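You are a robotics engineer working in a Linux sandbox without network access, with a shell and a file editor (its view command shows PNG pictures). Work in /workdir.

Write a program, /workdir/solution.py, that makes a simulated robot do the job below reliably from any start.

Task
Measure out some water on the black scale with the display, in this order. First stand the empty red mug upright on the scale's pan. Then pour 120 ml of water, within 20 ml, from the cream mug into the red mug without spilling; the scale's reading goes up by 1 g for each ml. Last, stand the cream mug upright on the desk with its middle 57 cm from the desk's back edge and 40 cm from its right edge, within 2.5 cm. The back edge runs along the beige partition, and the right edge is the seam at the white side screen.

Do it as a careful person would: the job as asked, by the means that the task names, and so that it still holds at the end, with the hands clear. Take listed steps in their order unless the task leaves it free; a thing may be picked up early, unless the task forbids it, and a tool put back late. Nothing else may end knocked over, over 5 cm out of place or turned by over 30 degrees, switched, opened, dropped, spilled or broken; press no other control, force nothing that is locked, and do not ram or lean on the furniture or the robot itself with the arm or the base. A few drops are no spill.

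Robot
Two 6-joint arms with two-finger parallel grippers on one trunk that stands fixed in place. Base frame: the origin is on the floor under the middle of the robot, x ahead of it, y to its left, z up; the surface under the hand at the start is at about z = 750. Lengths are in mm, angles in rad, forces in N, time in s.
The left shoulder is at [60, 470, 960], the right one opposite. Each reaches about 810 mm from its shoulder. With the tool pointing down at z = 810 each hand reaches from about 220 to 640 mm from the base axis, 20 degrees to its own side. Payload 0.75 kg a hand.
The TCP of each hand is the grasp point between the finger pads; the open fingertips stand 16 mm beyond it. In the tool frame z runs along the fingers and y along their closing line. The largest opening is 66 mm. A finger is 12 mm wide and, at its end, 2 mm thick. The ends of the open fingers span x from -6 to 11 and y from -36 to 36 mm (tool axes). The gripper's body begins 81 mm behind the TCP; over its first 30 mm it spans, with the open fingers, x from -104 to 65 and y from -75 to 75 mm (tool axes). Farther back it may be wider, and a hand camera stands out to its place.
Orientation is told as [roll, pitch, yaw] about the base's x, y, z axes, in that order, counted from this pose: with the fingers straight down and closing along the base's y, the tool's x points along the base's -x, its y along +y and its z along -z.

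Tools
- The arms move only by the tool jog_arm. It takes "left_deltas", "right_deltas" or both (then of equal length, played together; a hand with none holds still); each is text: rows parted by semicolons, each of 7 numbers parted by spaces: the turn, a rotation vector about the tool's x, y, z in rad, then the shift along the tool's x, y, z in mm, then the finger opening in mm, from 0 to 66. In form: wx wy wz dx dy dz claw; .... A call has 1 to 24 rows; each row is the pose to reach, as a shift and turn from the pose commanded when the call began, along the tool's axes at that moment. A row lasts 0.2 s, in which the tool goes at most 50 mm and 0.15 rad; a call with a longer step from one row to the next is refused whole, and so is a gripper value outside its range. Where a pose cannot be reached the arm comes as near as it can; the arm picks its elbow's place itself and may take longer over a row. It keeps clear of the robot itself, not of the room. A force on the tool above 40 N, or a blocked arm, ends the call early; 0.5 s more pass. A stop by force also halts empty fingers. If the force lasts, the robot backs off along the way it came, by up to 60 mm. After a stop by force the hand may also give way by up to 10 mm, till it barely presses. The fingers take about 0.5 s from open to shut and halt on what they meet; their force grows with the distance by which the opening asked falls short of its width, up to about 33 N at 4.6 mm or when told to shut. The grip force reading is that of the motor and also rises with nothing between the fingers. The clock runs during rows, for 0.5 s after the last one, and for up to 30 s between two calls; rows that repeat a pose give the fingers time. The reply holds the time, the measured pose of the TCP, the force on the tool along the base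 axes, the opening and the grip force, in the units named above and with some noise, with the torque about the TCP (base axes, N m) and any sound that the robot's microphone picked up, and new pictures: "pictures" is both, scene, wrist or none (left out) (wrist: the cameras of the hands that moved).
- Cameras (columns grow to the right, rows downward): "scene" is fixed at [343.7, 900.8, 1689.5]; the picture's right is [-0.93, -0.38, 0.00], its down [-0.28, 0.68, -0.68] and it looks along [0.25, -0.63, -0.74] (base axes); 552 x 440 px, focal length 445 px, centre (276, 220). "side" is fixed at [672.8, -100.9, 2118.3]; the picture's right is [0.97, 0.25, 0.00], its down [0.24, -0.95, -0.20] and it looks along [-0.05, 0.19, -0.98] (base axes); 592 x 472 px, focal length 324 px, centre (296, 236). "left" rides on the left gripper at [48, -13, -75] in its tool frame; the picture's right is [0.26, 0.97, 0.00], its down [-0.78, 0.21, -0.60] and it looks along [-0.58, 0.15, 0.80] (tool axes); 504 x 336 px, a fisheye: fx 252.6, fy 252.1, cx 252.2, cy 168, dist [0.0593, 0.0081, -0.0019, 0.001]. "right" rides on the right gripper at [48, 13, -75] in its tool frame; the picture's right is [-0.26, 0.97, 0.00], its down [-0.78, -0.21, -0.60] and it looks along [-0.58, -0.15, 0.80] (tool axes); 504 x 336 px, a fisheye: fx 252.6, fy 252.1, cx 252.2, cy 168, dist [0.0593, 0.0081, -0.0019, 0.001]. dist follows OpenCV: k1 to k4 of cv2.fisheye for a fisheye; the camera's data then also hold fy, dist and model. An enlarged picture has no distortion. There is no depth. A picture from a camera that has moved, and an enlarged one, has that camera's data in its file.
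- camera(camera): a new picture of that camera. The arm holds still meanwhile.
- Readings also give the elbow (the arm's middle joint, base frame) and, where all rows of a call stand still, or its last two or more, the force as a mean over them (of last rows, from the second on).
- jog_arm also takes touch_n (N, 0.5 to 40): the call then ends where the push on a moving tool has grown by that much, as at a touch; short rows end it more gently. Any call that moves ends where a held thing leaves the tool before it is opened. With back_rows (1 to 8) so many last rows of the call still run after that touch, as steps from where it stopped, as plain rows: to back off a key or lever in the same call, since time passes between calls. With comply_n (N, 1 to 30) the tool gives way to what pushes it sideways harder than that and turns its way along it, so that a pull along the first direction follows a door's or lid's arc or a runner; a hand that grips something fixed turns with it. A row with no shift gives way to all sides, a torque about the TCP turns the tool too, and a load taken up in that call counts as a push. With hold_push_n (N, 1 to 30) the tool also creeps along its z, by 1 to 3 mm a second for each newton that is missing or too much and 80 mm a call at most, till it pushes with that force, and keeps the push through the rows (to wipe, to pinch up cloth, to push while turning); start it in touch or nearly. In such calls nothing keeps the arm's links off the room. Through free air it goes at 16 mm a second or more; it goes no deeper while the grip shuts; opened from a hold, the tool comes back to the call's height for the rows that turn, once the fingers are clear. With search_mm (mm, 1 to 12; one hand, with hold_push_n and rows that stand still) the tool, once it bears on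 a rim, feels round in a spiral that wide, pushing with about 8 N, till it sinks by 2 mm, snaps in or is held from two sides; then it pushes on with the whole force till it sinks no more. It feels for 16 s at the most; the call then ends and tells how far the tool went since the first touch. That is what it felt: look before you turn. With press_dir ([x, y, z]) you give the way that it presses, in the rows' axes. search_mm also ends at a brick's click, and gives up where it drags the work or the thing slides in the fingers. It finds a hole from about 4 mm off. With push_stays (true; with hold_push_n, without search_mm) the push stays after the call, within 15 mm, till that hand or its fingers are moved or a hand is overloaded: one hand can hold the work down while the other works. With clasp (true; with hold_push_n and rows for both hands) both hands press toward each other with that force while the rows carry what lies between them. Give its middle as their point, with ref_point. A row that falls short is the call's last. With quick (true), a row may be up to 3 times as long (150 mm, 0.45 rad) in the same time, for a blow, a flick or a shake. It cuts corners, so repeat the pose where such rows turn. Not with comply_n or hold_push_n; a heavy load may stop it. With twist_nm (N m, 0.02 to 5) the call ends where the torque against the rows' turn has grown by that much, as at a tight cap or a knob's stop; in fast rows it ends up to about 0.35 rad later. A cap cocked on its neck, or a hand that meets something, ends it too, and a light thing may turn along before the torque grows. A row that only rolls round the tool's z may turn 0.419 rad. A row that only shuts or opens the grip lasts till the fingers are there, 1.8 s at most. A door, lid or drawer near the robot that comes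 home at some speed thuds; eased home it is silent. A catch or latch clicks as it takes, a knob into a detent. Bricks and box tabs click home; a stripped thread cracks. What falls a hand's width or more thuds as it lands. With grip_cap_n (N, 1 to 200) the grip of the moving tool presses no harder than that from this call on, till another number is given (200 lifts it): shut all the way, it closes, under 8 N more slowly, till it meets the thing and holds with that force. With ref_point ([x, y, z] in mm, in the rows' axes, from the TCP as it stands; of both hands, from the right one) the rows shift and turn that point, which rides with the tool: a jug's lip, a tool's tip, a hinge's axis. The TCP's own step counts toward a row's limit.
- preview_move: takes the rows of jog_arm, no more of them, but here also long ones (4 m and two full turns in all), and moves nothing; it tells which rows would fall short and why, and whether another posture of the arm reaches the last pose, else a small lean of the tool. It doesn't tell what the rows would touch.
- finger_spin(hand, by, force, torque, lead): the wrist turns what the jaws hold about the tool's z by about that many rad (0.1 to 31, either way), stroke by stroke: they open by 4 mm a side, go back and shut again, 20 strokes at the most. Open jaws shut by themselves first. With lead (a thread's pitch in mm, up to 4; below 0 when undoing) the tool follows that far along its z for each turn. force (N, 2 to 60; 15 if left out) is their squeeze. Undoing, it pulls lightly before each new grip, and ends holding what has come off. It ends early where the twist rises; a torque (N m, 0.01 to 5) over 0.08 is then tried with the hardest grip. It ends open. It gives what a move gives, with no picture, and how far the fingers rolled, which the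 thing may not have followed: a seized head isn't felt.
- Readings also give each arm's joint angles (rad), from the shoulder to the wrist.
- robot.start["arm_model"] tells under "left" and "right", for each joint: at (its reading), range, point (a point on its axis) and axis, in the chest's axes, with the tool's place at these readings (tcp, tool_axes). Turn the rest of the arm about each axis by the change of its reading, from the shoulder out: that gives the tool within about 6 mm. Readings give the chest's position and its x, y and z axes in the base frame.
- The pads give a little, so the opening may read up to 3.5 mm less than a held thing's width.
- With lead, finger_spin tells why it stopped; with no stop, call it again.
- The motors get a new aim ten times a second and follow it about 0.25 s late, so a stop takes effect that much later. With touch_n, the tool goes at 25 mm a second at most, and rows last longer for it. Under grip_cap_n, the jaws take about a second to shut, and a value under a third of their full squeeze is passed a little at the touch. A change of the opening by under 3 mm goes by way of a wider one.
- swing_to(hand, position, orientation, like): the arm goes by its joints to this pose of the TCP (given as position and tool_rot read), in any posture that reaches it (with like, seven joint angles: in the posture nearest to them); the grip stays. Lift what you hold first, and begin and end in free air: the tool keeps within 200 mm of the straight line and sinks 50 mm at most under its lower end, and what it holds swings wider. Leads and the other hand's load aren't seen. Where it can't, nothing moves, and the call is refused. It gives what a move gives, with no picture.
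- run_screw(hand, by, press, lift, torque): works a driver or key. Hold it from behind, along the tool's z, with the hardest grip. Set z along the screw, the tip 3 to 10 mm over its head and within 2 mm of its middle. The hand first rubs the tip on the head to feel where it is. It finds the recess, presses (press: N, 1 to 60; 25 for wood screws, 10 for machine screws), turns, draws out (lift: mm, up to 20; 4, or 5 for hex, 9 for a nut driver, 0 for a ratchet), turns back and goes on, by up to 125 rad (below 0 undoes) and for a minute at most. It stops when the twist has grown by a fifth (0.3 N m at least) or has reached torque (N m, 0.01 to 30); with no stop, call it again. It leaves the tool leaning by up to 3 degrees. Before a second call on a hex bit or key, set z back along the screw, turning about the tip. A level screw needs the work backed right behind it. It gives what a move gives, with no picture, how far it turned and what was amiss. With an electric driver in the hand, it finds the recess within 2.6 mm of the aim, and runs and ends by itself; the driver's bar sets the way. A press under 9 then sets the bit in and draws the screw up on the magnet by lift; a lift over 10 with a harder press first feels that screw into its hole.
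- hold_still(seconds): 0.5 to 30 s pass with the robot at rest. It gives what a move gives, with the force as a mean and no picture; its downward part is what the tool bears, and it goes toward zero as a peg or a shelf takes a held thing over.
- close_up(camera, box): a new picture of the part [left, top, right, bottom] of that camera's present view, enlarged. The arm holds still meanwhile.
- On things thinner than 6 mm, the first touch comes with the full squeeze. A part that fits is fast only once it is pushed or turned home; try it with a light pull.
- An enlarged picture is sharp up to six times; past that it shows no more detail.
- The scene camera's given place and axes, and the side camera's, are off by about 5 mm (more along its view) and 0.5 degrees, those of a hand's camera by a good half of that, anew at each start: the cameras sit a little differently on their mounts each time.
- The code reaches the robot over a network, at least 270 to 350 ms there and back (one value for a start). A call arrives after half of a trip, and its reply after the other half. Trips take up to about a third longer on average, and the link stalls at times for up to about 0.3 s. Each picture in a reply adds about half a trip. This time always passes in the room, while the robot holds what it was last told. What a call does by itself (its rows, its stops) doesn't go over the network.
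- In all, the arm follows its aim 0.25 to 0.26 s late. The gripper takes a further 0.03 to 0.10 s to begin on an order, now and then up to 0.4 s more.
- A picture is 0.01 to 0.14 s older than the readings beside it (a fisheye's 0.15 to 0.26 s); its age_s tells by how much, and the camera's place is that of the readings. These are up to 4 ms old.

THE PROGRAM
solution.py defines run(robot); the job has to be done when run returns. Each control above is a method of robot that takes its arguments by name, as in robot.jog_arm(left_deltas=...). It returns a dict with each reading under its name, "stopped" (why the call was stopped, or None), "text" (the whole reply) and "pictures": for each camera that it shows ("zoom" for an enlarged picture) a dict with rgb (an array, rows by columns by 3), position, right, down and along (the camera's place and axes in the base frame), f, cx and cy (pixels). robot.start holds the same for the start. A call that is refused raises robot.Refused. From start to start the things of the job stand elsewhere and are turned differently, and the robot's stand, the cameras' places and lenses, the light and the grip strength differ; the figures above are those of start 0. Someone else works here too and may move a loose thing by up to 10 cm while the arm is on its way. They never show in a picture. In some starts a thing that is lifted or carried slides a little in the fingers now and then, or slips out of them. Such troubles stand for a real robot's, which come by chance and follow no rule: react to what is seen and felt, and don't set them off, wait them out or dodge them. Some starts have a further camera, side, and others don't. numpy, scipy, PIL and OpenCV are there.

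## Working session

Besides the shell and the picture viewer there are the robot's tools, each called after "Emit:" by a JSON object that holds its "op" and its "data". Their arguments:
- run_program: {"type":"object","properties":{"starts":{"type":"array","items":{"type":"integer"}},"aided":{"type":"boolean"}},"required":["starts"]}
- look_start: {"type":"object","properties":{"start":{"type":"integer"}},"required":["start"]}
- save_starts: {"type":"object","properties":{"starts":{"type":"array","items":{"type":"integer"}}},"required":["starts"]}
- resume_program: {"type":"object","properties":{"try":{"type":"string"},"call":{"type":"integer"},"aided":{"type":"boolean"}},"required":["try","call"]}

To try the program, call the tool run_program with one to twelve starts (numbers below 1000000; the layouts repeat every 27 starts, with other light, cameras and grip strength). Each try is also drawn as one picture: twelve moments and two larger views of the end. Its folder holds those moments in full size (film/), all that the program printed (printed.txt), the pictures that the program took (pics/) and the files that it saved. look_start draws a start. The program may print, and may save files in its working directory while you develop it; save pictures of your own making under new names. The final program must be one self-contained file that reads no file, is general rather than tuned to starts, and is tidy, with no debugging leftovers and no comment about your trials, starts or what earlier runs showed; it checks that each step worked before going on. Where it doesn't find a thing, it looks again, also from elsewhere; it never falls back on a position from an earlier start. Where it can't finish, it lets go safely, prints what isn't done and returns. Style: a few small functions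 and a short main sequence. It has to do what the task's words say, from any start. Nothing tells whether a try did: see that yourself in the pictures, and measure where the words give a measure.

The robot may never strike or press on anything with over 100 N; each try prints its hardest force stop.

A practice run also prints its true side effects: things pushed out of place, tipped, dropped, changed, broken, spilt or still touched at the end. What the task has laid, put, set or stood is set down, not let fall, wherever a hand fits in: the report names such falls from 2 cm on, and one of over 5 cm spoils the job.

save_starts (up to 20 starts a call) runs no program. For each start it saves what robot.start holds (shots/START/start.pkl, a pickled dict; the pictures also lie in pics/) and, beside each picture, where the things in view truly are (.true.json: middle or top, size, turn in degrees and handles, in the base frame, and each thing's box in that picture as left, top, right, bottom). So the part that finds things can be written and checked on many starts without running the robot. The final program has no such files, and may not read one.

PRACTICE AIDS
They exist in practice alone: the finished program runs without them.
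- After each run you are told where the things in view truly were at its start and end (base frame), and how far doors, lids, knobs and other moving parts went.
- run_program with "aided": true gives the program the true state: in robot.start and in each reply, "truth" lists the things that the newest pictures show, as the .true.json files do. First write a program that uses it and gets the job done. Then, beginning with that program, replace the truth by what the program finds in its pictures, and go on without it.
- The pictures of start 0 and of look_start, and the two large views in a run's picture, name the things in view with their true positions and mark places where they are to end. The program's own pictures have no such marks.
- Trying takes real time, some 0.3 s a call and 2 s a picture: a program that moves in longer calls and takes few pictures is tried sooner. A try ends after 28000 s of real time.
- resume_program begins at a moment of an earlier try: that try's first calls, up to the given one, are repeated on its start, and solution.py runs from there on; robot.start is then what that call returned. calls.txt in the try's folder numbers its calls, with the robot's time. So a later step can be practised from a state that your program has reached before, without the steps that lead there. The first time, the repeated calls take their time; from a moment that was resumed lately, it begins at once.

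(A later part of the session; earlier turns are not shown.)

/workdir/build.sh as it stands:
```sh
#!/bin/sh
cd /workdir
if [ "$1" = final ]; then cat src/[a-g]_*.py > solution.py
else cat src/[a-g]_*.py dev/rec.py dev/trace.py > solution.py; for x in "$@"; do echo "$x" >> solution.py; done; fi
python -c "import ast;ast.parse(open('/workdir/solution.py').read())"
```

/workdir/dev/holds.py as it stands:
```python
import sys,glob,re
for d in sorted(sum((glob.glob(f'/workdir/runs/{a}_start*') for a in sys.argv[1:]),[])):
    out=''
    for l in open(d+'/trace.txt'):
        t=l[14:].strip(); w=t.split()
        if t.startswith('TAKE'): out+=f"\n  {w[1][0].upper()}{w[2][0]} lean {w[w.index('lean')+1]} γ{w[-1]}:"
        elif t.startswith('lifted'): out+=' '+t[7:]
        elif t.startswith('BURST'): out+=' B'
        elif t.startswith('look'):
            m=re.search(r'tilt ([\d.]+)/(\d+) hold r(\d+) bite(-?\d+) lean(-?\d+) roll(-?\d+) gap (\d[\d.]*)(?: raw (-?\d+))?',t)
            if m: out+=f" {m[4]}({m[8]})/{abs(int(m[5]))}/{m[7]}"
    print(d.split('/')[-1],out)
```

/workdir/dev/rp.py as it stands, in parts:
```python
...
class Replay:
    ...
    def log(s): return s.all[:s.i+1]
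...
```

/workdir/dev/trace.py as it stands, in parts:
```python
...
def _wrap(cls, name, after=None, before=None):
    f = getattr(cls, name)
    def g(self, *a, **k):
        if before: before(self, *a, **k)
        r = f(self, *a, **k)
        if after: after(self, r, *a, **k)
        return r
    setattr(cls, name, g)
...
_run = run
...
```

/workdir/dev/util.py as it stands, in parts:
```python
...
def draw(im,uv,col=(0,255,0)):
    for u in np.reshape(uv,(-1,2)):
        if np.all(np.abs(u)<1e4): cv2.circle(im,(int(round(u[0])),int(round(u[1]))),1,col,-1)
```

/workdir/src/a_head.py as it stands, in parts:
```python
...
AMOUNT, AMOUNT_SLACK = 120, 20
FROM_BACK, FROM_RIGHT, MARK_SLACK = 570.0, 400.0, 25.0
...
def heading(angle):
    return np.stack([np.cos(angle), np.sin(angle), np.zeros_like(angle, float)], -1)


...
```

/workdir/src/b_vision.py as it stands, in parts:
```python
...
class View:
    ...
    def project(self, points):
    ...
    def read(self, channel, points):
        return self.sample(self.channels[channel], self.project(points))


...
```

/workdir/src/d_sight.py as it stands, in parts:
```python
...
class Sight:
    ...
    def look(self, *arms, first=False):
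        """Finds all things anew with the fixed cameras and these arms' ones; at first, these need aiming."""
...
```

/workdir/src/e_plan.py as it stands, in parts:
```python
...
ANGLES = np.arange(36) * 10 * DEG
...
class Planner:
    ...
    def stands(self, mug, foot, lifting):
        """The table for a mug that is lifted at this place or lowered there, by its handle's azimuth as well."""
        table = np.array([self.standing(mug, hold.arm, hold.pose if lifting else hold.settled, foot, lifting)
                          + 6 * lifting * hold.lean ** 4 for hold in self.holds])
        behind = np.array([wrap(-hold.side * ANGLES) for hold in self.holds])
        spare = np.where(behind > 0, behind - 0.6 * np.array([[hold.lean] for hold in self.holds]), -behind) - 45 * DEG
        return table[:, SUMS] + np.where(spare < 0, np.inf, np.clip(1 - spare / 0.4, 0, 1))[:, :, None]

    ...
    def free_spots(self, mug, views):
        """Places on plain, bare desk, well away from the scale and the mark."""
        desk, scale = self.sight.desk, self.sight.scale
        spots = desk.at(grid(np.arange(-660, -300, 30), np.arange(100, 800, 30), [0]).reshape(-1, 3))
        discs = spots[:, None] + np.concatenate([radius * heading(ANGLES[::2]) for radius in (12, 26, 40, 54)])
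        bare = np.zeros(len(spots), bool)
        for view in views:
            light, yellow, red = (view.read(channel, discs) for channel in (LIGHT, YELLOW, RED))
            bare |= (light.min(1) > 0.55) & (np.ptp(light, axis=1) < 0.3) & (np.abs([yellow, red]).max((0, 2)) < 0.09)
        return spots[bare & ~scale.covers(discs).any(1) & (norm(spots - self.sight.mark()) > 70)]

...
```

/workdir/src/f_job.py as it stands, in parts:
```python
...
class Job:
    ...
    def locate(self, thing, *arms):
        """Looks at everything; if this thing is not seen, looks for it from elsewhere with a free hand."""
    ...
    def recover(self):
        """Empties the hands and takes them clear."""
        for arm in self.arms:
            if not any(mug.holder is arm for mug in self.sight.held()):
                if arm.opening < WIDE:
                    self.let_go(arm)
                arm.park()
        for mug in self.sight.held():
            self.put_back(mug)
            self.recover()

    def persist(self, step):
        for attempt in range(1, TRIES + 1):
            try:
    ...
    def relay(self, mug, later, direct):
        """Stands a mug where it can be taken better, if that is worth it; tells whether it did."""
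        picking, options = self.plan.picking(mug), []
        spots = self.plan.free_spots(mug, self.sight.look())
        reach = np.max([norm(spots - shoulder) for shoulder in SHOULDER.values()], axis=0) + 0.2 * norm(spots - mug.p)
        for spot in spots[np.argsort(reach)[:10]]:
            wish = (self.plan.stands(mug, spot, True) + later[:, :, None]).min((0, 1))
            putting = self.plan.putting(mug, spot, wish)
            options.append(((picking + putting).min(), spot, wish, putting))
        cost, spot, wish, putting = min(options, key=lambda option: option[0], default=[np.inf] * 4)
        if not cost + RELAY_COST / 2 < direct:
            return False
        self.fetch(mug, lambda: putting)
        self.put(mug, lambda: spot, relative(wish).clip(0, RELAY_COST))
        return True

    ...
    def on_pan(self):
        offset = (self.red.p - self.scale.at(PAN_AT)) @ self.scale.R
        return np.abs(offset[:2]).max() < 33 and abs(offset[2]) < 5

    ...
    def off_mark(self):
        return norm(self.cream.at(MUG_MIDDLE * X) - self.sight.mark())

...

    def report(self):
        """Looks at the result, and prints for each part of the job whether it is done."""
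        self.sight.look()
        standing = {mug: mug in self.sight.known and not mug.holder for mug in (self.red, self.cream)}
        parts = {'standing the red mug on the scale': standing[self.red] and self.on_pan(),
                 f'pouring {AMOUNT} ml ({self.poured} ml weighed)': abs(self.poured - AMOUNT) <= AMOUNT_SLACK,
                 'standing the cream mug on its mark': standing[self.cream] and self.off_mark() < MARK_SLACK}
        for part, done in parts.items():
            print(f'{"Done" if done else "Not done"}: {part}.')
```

```bash
cd /workdir/dev; python holds.py 030 031 032 033 | cut -c1-200
```

```text
030_start11 
  Rl lean 0 γ76: [ 0.4 -0.  37.9] M 1.0 6(5)/16/4.8 -0(0)/4/4.8 -0(-1)/3/4.8
  Cl lean 0 γ-74: [-0.3 -0.6 34.7] M 1.15 21(20)/0/5.1 20(19)/2/4.5 17(14)/3/3.8 B 17(15)/3/3.5 18(15)/3/3.5 B 17(15)/3/3.5 18(18)/4/3.5
030_start14 
  Rl lean 0 γ106: [ 0.3 -0.6 37.6] M 0.78 22(23)/0/5.0 22(22)/0/5.0
  Cl lean 15 γ-61: [-0.7  0.9 33.6] M 1.19 21(19)/14/4.2 20(21)/14/4.2 19(16)/14/4.2 18(16)/14/4.2 B 17(15)/14/4.2 18(17)/14/4.2
030_start18 
  Rl lean 0 γ-126: [-0.4  1.4 34.9] M 0.65 22(21)/0/3.7 8(9)/4/4.4
  Cl lean 30 γ-59: [-1.6  1.6 30.9] M 1.28 19(18)/25/6.7 17(18)/27/6.7 18(19)/26/6.7 B 19(19)/24/6.7 17(19)/26/6.7
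030_start19 
  Rl lean 0 γ-156: [ 0.5 -1.6 35.8] M 0.81 23(22)/1/3.8 23(21)/1/3.8
  Cl lean 45 γ-55: [-29.5  33.2  28.6] M 1.26 10(9)/33/7.6 9(8)/33/7.4 9(9)/32/7.2 9(9)/32/7.2 B 8(11)/33/7.0 9(12)/33/7.0 B 11(12)/31/7.0 9(10)/30/6.8
030_start20 
  Rl lean 0 γ156: [-1.2  0.5 35.1] M 0.95 19(18)/1/3.6 19(18)/1/3.6
  Cl lean 15 γ-61: [-0.3  0.2 34. ] M 1.18 20(21)/14/5.0 20(19)/14/5.0 20(20)/13/5.0 B 22(21)/12/4.6 22(21)/12/4.6 B 21(20)/12/4.4 22(21)/13/4.4
030_start21 
  Rl lean 0 γ106: [ 0.5  0.1 35.9] M 0.87 24(23)/0/4.4 24(22)/0/4.4
  Cl lean 38 γ-57: [-15.8  17.5  32.6] M 1.26 16(17)/28/6.8 15(16)/29/6.8 16(15)/28/6.8 17(16)/28/6.8 B 16(15)/28/6.8 17(15)/27/6.8 B 18(17)/27/6.8 17(17)/27/6.8
030_start23 
  Rl lean 0 γ141: [ 0.3 -1.  36.7] M 0.96 22(21)/0/3.9 22(21)/0/3.9
  Cl lean 15 γ-71: [-2.5  2.2 35. ] M 1.25 19(20)/14/5.5 18(19)/14/5.5 18(16)/14/5.5 B 16(16)/13/5.1 17(16)/13/5.1 B 17(17)/13/5.1 17(16)/14/5.1
030_start4 
  Rl lean 15 γ-149: [ 0.6  1.  37.1] M 0.81 22(22)/13/4.0 9(7)/17/3.8
  Cl lean 38 γ-67: [-6.6  7.6 33.9] M 1.27 20(20)/33/8.3 12(18)/43/8.2 10(19)/49/8.0 11(14)/49/8.0 11(11)/50/8.0 B 6(12)/48/7.0 6(13)/48/7.0 17(17)/31/7.0 17(16)/30/7.0 B 19(18)/28/6.8 20(18)/26/6.8 B
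030_start5 
  Rl lean 0 γ96: [-1.1 -0.8 35.9] M 0.81 20(21)/1/3.5 12(11)/1/3.5
  Cl lean 0 γ-74: [-1.2 -1.3 36.9] M 1.17 -2(-1)/2/5.1
  Cl lean 0 γ-74: [ 0.3 -0.2 32.6] M 1.18 21(20)/0/5.1 15(15)/2/4.8 15(12)/2/4.8 B 15(11)/2/4.8 14(11)/2/4.8 B 13(11)/2/4.2 13(14)/2/4.2
030_start9 
  Rl lean 38 γ-103: [-0.6  2.  35.2] M 1.06 18(16)/29/7.7 19(18)/28/7.7
  Cr lean 15 γ-89: [-1.1 -1.1 32.2] M 1.16 19(20)/13/5.6 19(20)/13/5.6
  Cl lean 45 γ-55: [ 0.1  2.  31.1] M 1.23 12(11)/34/7.1 11(11)/32/7.1 10(11)/34/7.0 10(11)/35/7.0 B 11(11)/33/7.0 11(10)/32/7.0
031_start4 
  Rl lean 15 γ-149: [ 1.1  0.4 37.7] M 0.81 21(22)/14/3.8 22(20)/14/3.8
  Cl lean 38 γ-67: [-5.9  6.7 34.3] M 1.27 18(19)/32/8.3 19(21)/33/8.2 17(18)/32/7.9 B 15(17)/28/5.8 16(16)/28/5.8 B 15(17)/27/5.6 16(17)/26/5.5
031_start54 
  Rl lean 45 γ-155: [-1.7  0.9 32.5] M 0.96 15(14)/38/8.6 14(17)/39/8.6
  Cr lean 38 γ-103: [-13.5 -12.4  30.5] M 1.27 16(17)/32/8.3 18(19)/34/8.2
  Cl lean 45 γ-75: [ 0.2  2.4 32.3] M 1.19 14(12)/42/9.4 15(13)/40/9.2 14(15)/42/8.7 13(14)/42/8.7 B 14(13)/42/8.7 14(13)/40/8.5
031_start55 
  Rl lean 38 γ153: [-1.8  2.  31.6] M 1.06 19(19)/29/7.6 19(20)/30/7.6
  Cr lean 30 γ-101: [-0.2 -1.9 31.9] M 1.25 21(19)/26/8.1 21(18)/27/8.1
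  Cl lean 45 γ-95: [-0.   1.4 30.1] M 1.23 10(12)/34/6.2 8(9)/29/5.4 6(6)/28/4.6 6(6)/27/4.6 B 4(5)/28/4.6 4(4)/28/4.6 B 5(4)/27/4.6
  Cr lean 30 γ-161: [ 0.3 -2.2 31.2] M 1.16 18(17)/29/8.1 18(17)/29/8.1
031_start56 
  Rl lean 45 γ115: [ 1.3  0.6 40.3] M 1.0 -1(0)/28/4.6
  Rl lean 45 γ135: [-1.   0.5 34. ] M 1.06 8(9)/30/5.0
  Rl lean 45 γ154: [-2.3  1.4 33.5] M 1.11 11(11)/38/7.9 11(14)/38/7.9
  Cr lean 15 γ-89: [-0.4 -2.4 34.1] M 1.21 16(15)/13/4.1 17(16)/13/4.1
  Cl lean 45 γ-70: [-1.4  1.5 31.9] M 1.25 11(10)/35/7.0 8(9)/33/6.7 8(9)/33/6.7 B 7(7)/32/6.7 7(8)/30/6.0
031_start60 
  Rl lean 0 γ126: [ 1.3 -0.4 33.7] M 1.0 20(18)/0/3.7 20(20)/0/3.7
  Cl lean 30 γ-59: [-11.5  13.5  32. ] M 1.27 20(19)/23/5.4 19(20)/23/5.3 19(19)/23/5.0 B 19(19)/23/5.0 18(19)/24/5.0 B 18(18)/23/5.0 17(18)/23/5.0
031_start63 
  Rl lean 38 γ-103: [ 0.1  0.7 34. ] M 1.07 21(18)/31/8.0 21(19)/31/8.0
  Cr lean 15 γ-84: [ 0.1 -0.5 33.8] M 1.17 22(19)/13/4.0 22(19)/14/4.0
  Cl lean 45 γ-85: [ 0.   1.4 30.6] M 1.23 14(14)/36/7.8 15(13)/35/7.8 14(15)/37/7.8 B 14(14)/37/7.6 15(11)/35/7.6
031_start66 
  Rl lean 0 γ156: [-0.4 -1.2 34.7] M 0.82 20(19)/1/4.4 21(20)/1/4.4
  Cl lean 38 γ-57: [-26.  33.  30.] M 1.26 16(16)/28/7.0 16(17)/28/7.0 15(15)/28/7.0 B 16(15)/27/7.0 16(15)/26/7.0
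031_start70 
  Rl lean 45 γ55: [-0.2 -0.1 35.1] M 1.04 12(12)/35/7.5 13(13)/35/7.5
  Cr lean 15 γ-84: [-1.6 -0.4 36. ] M 1.13 23(18)/12/5.7 22(20)/13/5.7
  Cl lean 45 γ-55: [ 0.4  1.8 32.2] M 1.23 12(11)/36/7.8 10(10)/36/7.8 11(12)/37/7.8 B 11(9)/36/7.8 11(9)/35/7.5
031_start76 
  Rl lean 0 γ-134: [ 0.1 -0.4 36.2] M 0.92 22(23)/0/3.9 23(22)/0/3.9
  Cl lean 38 γ-57: [-21.5  19.7  32.8] M 1.26 16(17)/29/7.0 16(17)/29/7.0 17(16)/29/7.0 17(16)/29/7.0 B 17(16)/28/7.0 18(17)/28/7.0 18(17)/28/7.0 19(17)/28/7.0 B 19(17)/27/7.0 18(18)/28/7.0
031_start78 
  Rl lean 0 γ-131: [-0.  -1.7 34.7] M 0.78 22(21)/0/4.0 24(23)/0/3.8
  Cl lean 15 γ106: [-0.5  2.4 32.8] M 1.23 21(19)/13/5.6 24(21)/13/5.6 25(22)/12/5.6 24(21)/12/5.6 23(21)/12/5.6 23(21)/12/5.6 22(20)/12/5.4 24(22)/12/5.4 24(22)/11/5.4
031_start79 
  Rl lean 0 γ74: [ 0.7 -0.2 38.2] M 0.61 23(23)/0/4.7 22(21)/2/4.7
  Cl lean 0 γ-74: [-0.1  0.  36.3] M 1.16 23(21)/0/5.0 18(16)/1/5.0 18(15)/1/4.7 B 17(16)/1/4.7 18(14)/1/4.7
031_start80 
  Rl lean 0 γ74: [-0.5  0.5 36.6] M 0.76 25(22)/6/4.1 23(24)/3/3.6
  Cl lean 30 γ-59: [-6.2  8.3 34.4] M 1.26 18(21)/23/5.8 17(17)/24/5.8 16(17)/21/5.3 B 16(16)/18/5.1 16(17)/19/5.3
032_start100 
  Rl lean 0 γ-146: [-0.3 -0.5 35.5] M 0.79 22(21)/0/4.7 20(20)/0/4.0
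  Cl lean 45 γ-55: [-28.2  31.2  29.5] M 1.26 11(12)/33/7.1 11(11)/32/7.1 11(11)/33/7.1 B 11(10)/28/6.5 9(9)/30/6.5 B 10(10)/30/6.2 9(11)/29/6.2
032_start102 
  Rl lean 0 γ106: [ 0.7 -0.9 37.4] M 0.88 24(22)/0/4.8 -3(-3)/17/5.1 2(-2)/20/5.1
  Cl lean 38 γ-57: [-14.5  16.8  33.9] M 1.26 15(14)/25/6.3 14(14)/21/5.7 14(11)/20/5.7 15(12)/19/5.7 B 14(11)/18/5.7 14(11)/20/5.7 B 14(12)/20/5.7 14(12)/19/5.7
032_start78 
  Rl lean 0 γ-136: [-1.2 -1.  34.5] M 0.79 23(23)/0/4.8 24(25)/0/4.6
  Cl lean 15 γ-66: [-2.6  2.1 32.1] M 1.17 22(21)/13/4.8 21(20)/12/4.8 22(22)/12/4.8 B 22(21)/12/4.4 21(22)/12/4.4 B 21(21)/11/4.4 21(19)/12/4.4
032_start81 
032_start82 
  Rl lean 38 γ153: [-1.6  0.8 33.3] M 1.08 18(16)/31/8.0 17(16)/32/8.0
  Cr lean 30 γ-101: [ 0.2 -1.3 31.7] M 1.25 23(22)/25/8.0 23(20)/25/8.0
  Cl lean 38 γ-77: [-0.8  0.9 31.2] M 1.28 18(17)/33/8.5 17(16)/33/8.5 21(21)/34/8.5 22(22)/34/8.5 23(23)/34/8.5 16(15)/33/8.2 16(15)/33/8.2 B 15(12)/33/8.2
  Cr lean 30 γ-151: [-2.5 -1.2 32.2] M 1.19 24(24)/27/7.5 24(22)/26/7.5
032_start83 
  Rl lean 45 γ-175: [-1.5 -0.2 32.6] M 1.09 11(11)/33/6.6 11(16)/33/6.3
  Cr lean 15 γ-89: [ 1.5  0.2 34.4] M 1.23 21(19)/12/5.4 20(19)/12/5.4
  Cl lean 45 γ-75: [-1.3  0.1 35.3] M 1.26 14(10)/40/9.9 14(13)/40/9.9 12(10)/42/9.6 11(9)/41/9.6 13(11)/41/9.6 B 12(10)/40/9.3 12(10)/40/9.3 B 12(9)/39/9.0 12(12)/38/8.7
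032_start85 
  Rl lean 15 γ-154: [-0.8  1.5 37.2] M 0.82 21(21)/14/5.3 21(23)/14/5.3
  Cl lean 38 γ-67: [-8.6  9.7 32.4] M 1.27 18(18)/25/6.6 19(17)/25/6.6 19(15)/24/6.6 B 19(16)/26/6.6 19(16)/24/6.3 B 20(17)/25/6.3 17(17)/21/5.6
032_start87 
  Rl lean 0 γ136: [-0.4 -0.5 35. ] M 0.83 23(21)/0/5.0 24(24)/1/5.0
  Cl lean 30 γ-59: [-11.4  14.8  30.1] M 1.27 20(18)/26/6.8 20(20)/29/6.8 20(21)/28/6.8 20(21)/28/6.8 B 20(20)/28/6.8 21(18)/19/4.7
032_start90 
  Rl lean 45 γ-105: [ 0.1  0.3 33.5] M 1.07 13(12)/35/7.6 14(16)/35/7.6
  Cr lean 15 γ-89: [-2.  -1.9 34.2] M 1.16 21(21)/13/5.7 20(17)/13/5.7
  Cl lean 45 γ-60: [-0.1  2.  31.1] M 1.23 9(4)/46/8.4
  Cl lean 45 γ-60: [ 1.1  0.8 30.7] M 1.26 13(13)/38/8.2 13(12)/33/7.6 12(11)/29/6.7 10(9)/30/6.7 B 11(9)/29/6.5 10(9)/28/6.5 B 10(9)/29/6.3
  Cr lean 30 γ156: [ 0.9  0.3 36.1] M 1.16 0(-0)/24/5.2
  Cr lean 30 γ111: [-0.2 -2.5 32.7] M 1.12 22(20)/26/7.6 -15(-14)/33/3.4
  Cr lean 30 γ121: [-0.3 -1.1 32.9] M 1.24 19(18)/27/7.1 20(17)/27/7.1
032_start93 
  Rl lean 0 γ146: [-0.2  0.3 35.6] M 0.79 23(21)/0/4.3 23(20)/0/4.3
  Cl lean 38 γ-57: [-25.2  30.2  31.5] M 1.26 18(18)/26/5.9 16(17)/26/5.9 17(19)/26/5.9 B 18(18)/24/5.9 17(18)/24/5.6 18(19)/24/5.6 17(18)/24/5.6 B 17(19)/25/5.6 15(14)/24/5.9
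032_start95 
  Rl lean 0 γ-86: [ 0.5  0.8 37. ] M 0.72 22(21)/1/5.1 18(20)/1/3.6
  Cl lean 15 γ-66: [ 0.3  0.7 33.5] M 1.18 -6(-6)/15/3.9
  Cl lean 15 γ-61: [ 1.1 -1.7 45.5] M 1.17 -13(-14)/22/3.9
  Cl lean 0 γ-64: [-1.   0.2 35.1] M 1.13 21(20)/0/5.1 10(10)/1/4.8 11(11)/1/4.8 B 11(10)/1/4.5 11(10)/1/4.5 B 10(10)/1/4.5 10(9)/1/3.9
032_start97 
033_start100 
  Rl lean 0 γ-146: [-0.6  0.7 35.3] M 0.79 22(21)/1/4.7 22(20)/1/4.7
  Cl lean 45 γ-55: [-28.8  30.7  31.2] M 1.26 12(12)/35/7.8 12(12)/34/7.8 10(10)/30/6.8 10(10)/31/6.8 B 10(10)/29/6.5 10(10)/30/6.5 B 11(10)/28/6.5 10(9)/29/6.5
033_start102 
  Rl lean 0 γ106: [-2.  -0.9 36.9] M 0.88 25(22)/1/4.5 25(25)/1/3.9
  Cl lean 38 γ-57: [-16.   18.9  34.5] M 1.26 19(15)/26/7.2 -8(-9)/33/3.6
  Cl lean 38 γ-57: [-17.5  19.5  33.9] M 1.26 17(13)/26/6.6 17(15)/27/6.6 17(14)/26/6.6 17(14)/26/6.6 B 16(13)/23/6.0 17(17)/24/6.0
033_start109 
  Rl lean 38 γ153: [-1.   1.2 32.7] M 1.08 19(18)/31/7.9 19(19)/31/7.7
  Cr lean 30 γ106: [ 0.4 -0.6 31.8] M 1.28 18(18)/27/7.7 19(19)/26/7.7
  Cr lean 0 γ-111: [-0.6  1.  35. ] M 0.76 22(22)/2/3.7 18(19)/1/3.7
  Cl lean 45 γ-115: [-1.   0.1 31.8] M 1.24 10(9)/41/7.9 9(8)/38/7.9 10(6)/37/7.7 B 9(5)/38/7.7 8(4)/37/7.7 B 8(4)/38/7.7 10(7)/36/7.7
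033_start110 
  Rl lean 45 γ-180: [-1.3  1.5 33.8] M 1.08 10(10)/35/7.1 10(12)/35/7.1
  Cr lean 15 γ-89: [ 0.   0.1 35. ] M 1.22 19(15)/12/3.9 18(16)/8/3.7
  Cr lean 0 γ-126: [ 0.   1.1 39.2] M 0.82 0(1)/1/5.3
  Cr lean 0 γ-126: [ 1.3  2.7 42. ] M 0.83 -22(-22)/2/0.0
  Cr lean 15 γ-104: [ 1.4  1.  40.9] M 0.74 -6(-8)/11/4.4
  Cr lean 15 γ-124: [-0.3 -0.  36.9] M 0.77 20(21)/12/5.5 -3(-4)/13/5.3
  Cl lean 45 γ-110: [ 0.3  1.7 33.8] M 1.24 12(11)/38/8.7 12(12)/38/8.7 11(9)/41/8.7 10(9)/41/8.7 B 9(8)/39/8.1 9(8)/38/8.1 B 9(8)/38/7.8 10(11)/33/7.1
033_start119 
  Rl lean 0 γ-96: [ 0.3 -0.3 36.4] M 0.86 22(21)/0/3.8 23(22)/1/3.8
  Cl lean 0 γ-74: [-0.3  0.7 35. ] M 1.15 21(18)/0/4.4 21(21)/0/4.4 21(22)/0/4.4 B 21(22)/0/4.4 22(22)/1/4.4
033_start81 
  Rl lean 45 γ-160: [-0.2  1.5 33.3] M 0.96 15(14)/37/8.6 15(16)/37/8.6
  Cr lean 38 γ-108: [-17.2 -12.1  32.6] M 1.27 18(19)/32/8.6 19(20)/36/8.6
  Cl lean 45 γ-100: [-4.9 12.5 30.2] M 1.27 13(9)/39/8.6 11(9)/39/8.6 9(9)/42/8.6 10(9)/42/8.6 9(8)/43/8.6 B 9(8)/43/7.9 8(8)/45/7.9 11(9)/43/7.9 9(8)/43/7.9 B 10(9)/41/7.9 12(12)/35/7.6
033_start90 
  Rl lean 45 γ-105: [ 0.1  0.9 34.4] M 1.07 15(13)/40/9.4
033_start97 
  Rl lean 45 γ55: [ 1.2  0.5 33.4] M 1.04 13(13)/40/10.7 12(12)/31/6.3
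  Rl lean 45 γ-125: [-1.   0.5 35.3] M 0.97 12(12)/33/7.4 13(15)/34/7.4
  Cr lean 15 γ89: [ 0.6 -2.  34.5] M 1.17 22(23)/12/5.5 17(17)/15/5.5
  Cr lean 0 γ-116: [-0.5 -0.7 35.2] M 0.82 25(23)/2/4.1 24(23)/1/3.7
  Cl lean 45 γ-110: [-0.6  0.7 32. ] M 1.24 11(11)/32/5.9 11(9)/31/5.9 9(9)/31/5.2 10(9)/27/5.2 B 10(8)/28/5.2 10(9)/27/5.2 B 10(7)/27/5.2
  Cr lean 30 γ164: [ 0.6 -0.1 34.7] M 1.14 20(17)/26/7.8 21(20)/25/7.4
```

```bash
cd /workdir; python - <<'E'
import re
p='src/f_job.py'; s=open(p).read()
s=s.replace('''        picking, options = self.plan.picking(mug), []
        spots = self.plan.free_spots(mug, self.sight.look())
''','''        self.recover()
        spots = self.plan.free_spots(mug, self.sight.look())
        picking, options = self.plan.picking(mug), []
''')
old=s[s.index('    def report(self):'):s.index('        for part, done in parts.items():')]
new='''    def stands(self, mug):
        """Whether a mug is seen to stand by itself."""
        with contextlib.suppress(Failure):
            self.locate(mug)
            return not mug.holder
        return False

    def report(self):
        """Looks at the result, and prints for each part of the job whether it is done."""
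        parts = {'standing the red mug on the scale': self.stands(self.red) and self.on_pan(),
                 f'pouring {AMOUNT} ml ({self.poured} ml weighed)': abs(self.poured - AMOUNT) <= AMOUNT_SLACK,
                 'standing the cream mug on its mark': self.stands(self.cream) and self.off_mark() < MARK_SLACK}
'''
s=s.replace(old,new)
open(p,'w').write(s)
E
cat > dev/spots.py <<'E'
"""Replays a run to a call and draws the free spots for several radii"""
import sys; sys.argv,args=[sys.argv[0],sys.argv[1]],sys.argv[2:]
exec(open('/workdir/dev/rp.py').read().split("if __name__")[0])
stop=int(args[0])
def aft2(s,views,*a,**k):
    if _J['robot'].i>=stop:
        job=_J['job']; sp=job.plan.free_spots(job.cream,views[:len(s.fixed)])
        v=views[0]; im=v.picture['rgb'][:,:,::-1].copy(); draw(im,v.project(sp),(0,0,255)); print(_J['robot'].i,len(sp),sp[:,:2].round().astype(int).tolist()); cv2.imwrite('/workdir/tmp/m.png',cv2.resize(im,None,fx=1.5,fy=1.5)); raise Done
_wrap(Sight,'look',aft2)
robot=_J['robot']=Replay(run_dir+'/log.pkl')
try: _run(robot)
except Done: pass
E
cd dev; SRC=/workdir/old/src11 python spots.py 033_start110 76
```

```text
77 44 [[368, -57], [389, -36], [410, -15], [431, 7], [261, -205], [282, -184], [389, -78], [410, -57], [261, -247], [282, -226], [388, -121], [410, -99], [282, -269], [431, -121], [303, -290], [324, -311], [345, -290], [813, 47], [643, -164], [664, -143], [685, -122], [707, -101], [728, -80], [749, -58], [771, -37], [792, -16], [813, 5], [835, 26], [856, 47], [643, -206], [664, -185], [685, -164], [771, -80], [792, -59], [813, -37], [834, -16], [856, 5], [877, 26], [898, 47], [920, 68], [643, -249], [664, -228], [685, -207], [856, -38]]
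```

View /workdir/tmp/m.png

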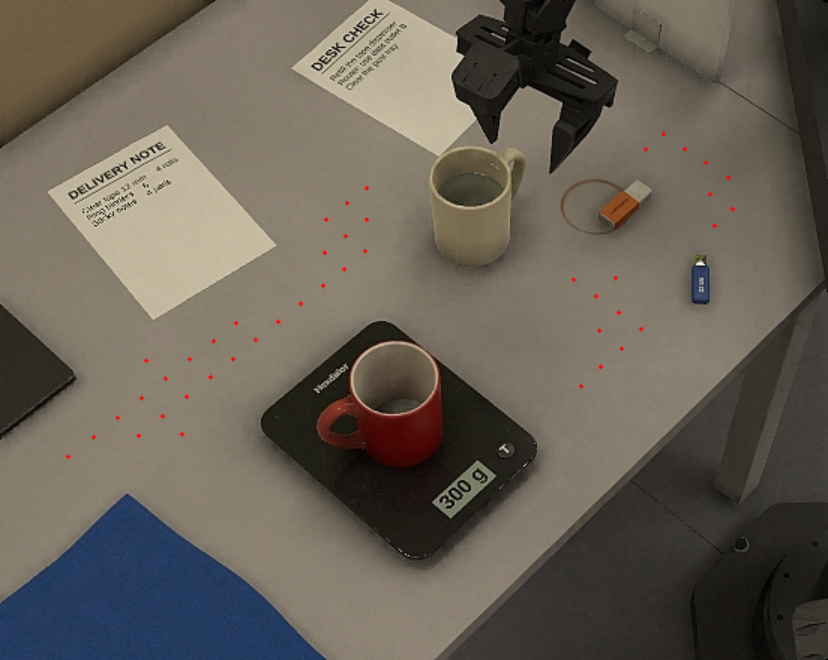

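```bash
cd /workdir; python - <<'E'
p='src/e_plan.py'; s=open(p).read()
s=s.replace("np.concatenate([radius * heading(ANGLES[::2]) for radius in (12, 26, 40, 54)])","np.concatenate([radius * heading(ANGLES) for radius in range(8, 57, 8)])")
open(p,'w').write(s)
E
cd dev; for r in "033_start110 76" "033_start109 76" "033_start97 110" "033_start81 76" "032_start90 76"; do SRC=/workdir/src python - $r <<'E' 2>&1 | tail -1 | cut -c1-420
import sys,os,shutil
src=open('/workdir/dev/spots.py').read()
os.makedirs('/workdir/tmp/s',exist_ok=True)
for f in os.listdir('/workdir/old/src11'): shutil.copy('/workdir/old/src11/'+f,'/workdir/tmp/s/')
shutil.copy('/workdir/src/e_plan.py','/workdir/tmp/s/'); os.environ['SRC']='/workdir/tmp/s'
exec(src)
E
done; cd ..; ./build.sh "DROP_SIDE=True"
```

```text
Not done: standing the cream mug on its mark.
78 54 [[367, -49], [389, -28], [410, -7], [432, 14], [258, -195], [388, -70], [409, -49], [257, -237], [409, -92], [278, -259], [429, -114], [299, -281], [319, -302], [341, -281], [340, -324], [362, -303], [383, -282], [427, -241], [361, -346], [383, -325], [404, -304], [794, 70], [382, -367], [403, -346], [425, -326], [447, -305], [663, -97], [685, -76], [706, -56], [728, -35], [750, -14], [771, 7], [793, 28], [815,
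Not done: standing the cream mug on its mark.
79 47 [[309, -107], [438, 19], [459, 40], [480, 61], [502, 82], [309, -150], [331, -129], [459, -2], [480, 19], [330, -171], [480, -24], [351, -193], [372, -214], [393, -235], [671, -46], [863, 143], [670, -89], [692, -68], [713, -47], [863, 101], [884, 122], [670, -131], [691, -110], [713, -89], [734, -68], [755, -47], [777, -26], [798, -5], [819, 16], [841, 37], [862, 58], [884, 79], [905, 100], [926, 121], [691, -
77 45 [[263, -203], [304, -289], [324, -311], [345, -332], [367, -311], [561, -124], [366, -354], [388, -333], [409, -312], [560, -166], [582, -145], [798, 63], [387, -375], [409, -354], [430, -334], [452, -313], [473, -292], [538, -229], [560, -208], [581, -188], [603, -167], [624, -146], [646, -125], [775, 0], [797, 21], [580, -230], [602, -209], [624, -188], [645, -167], [667, -147], [688, -126], [710, -105], [731
```

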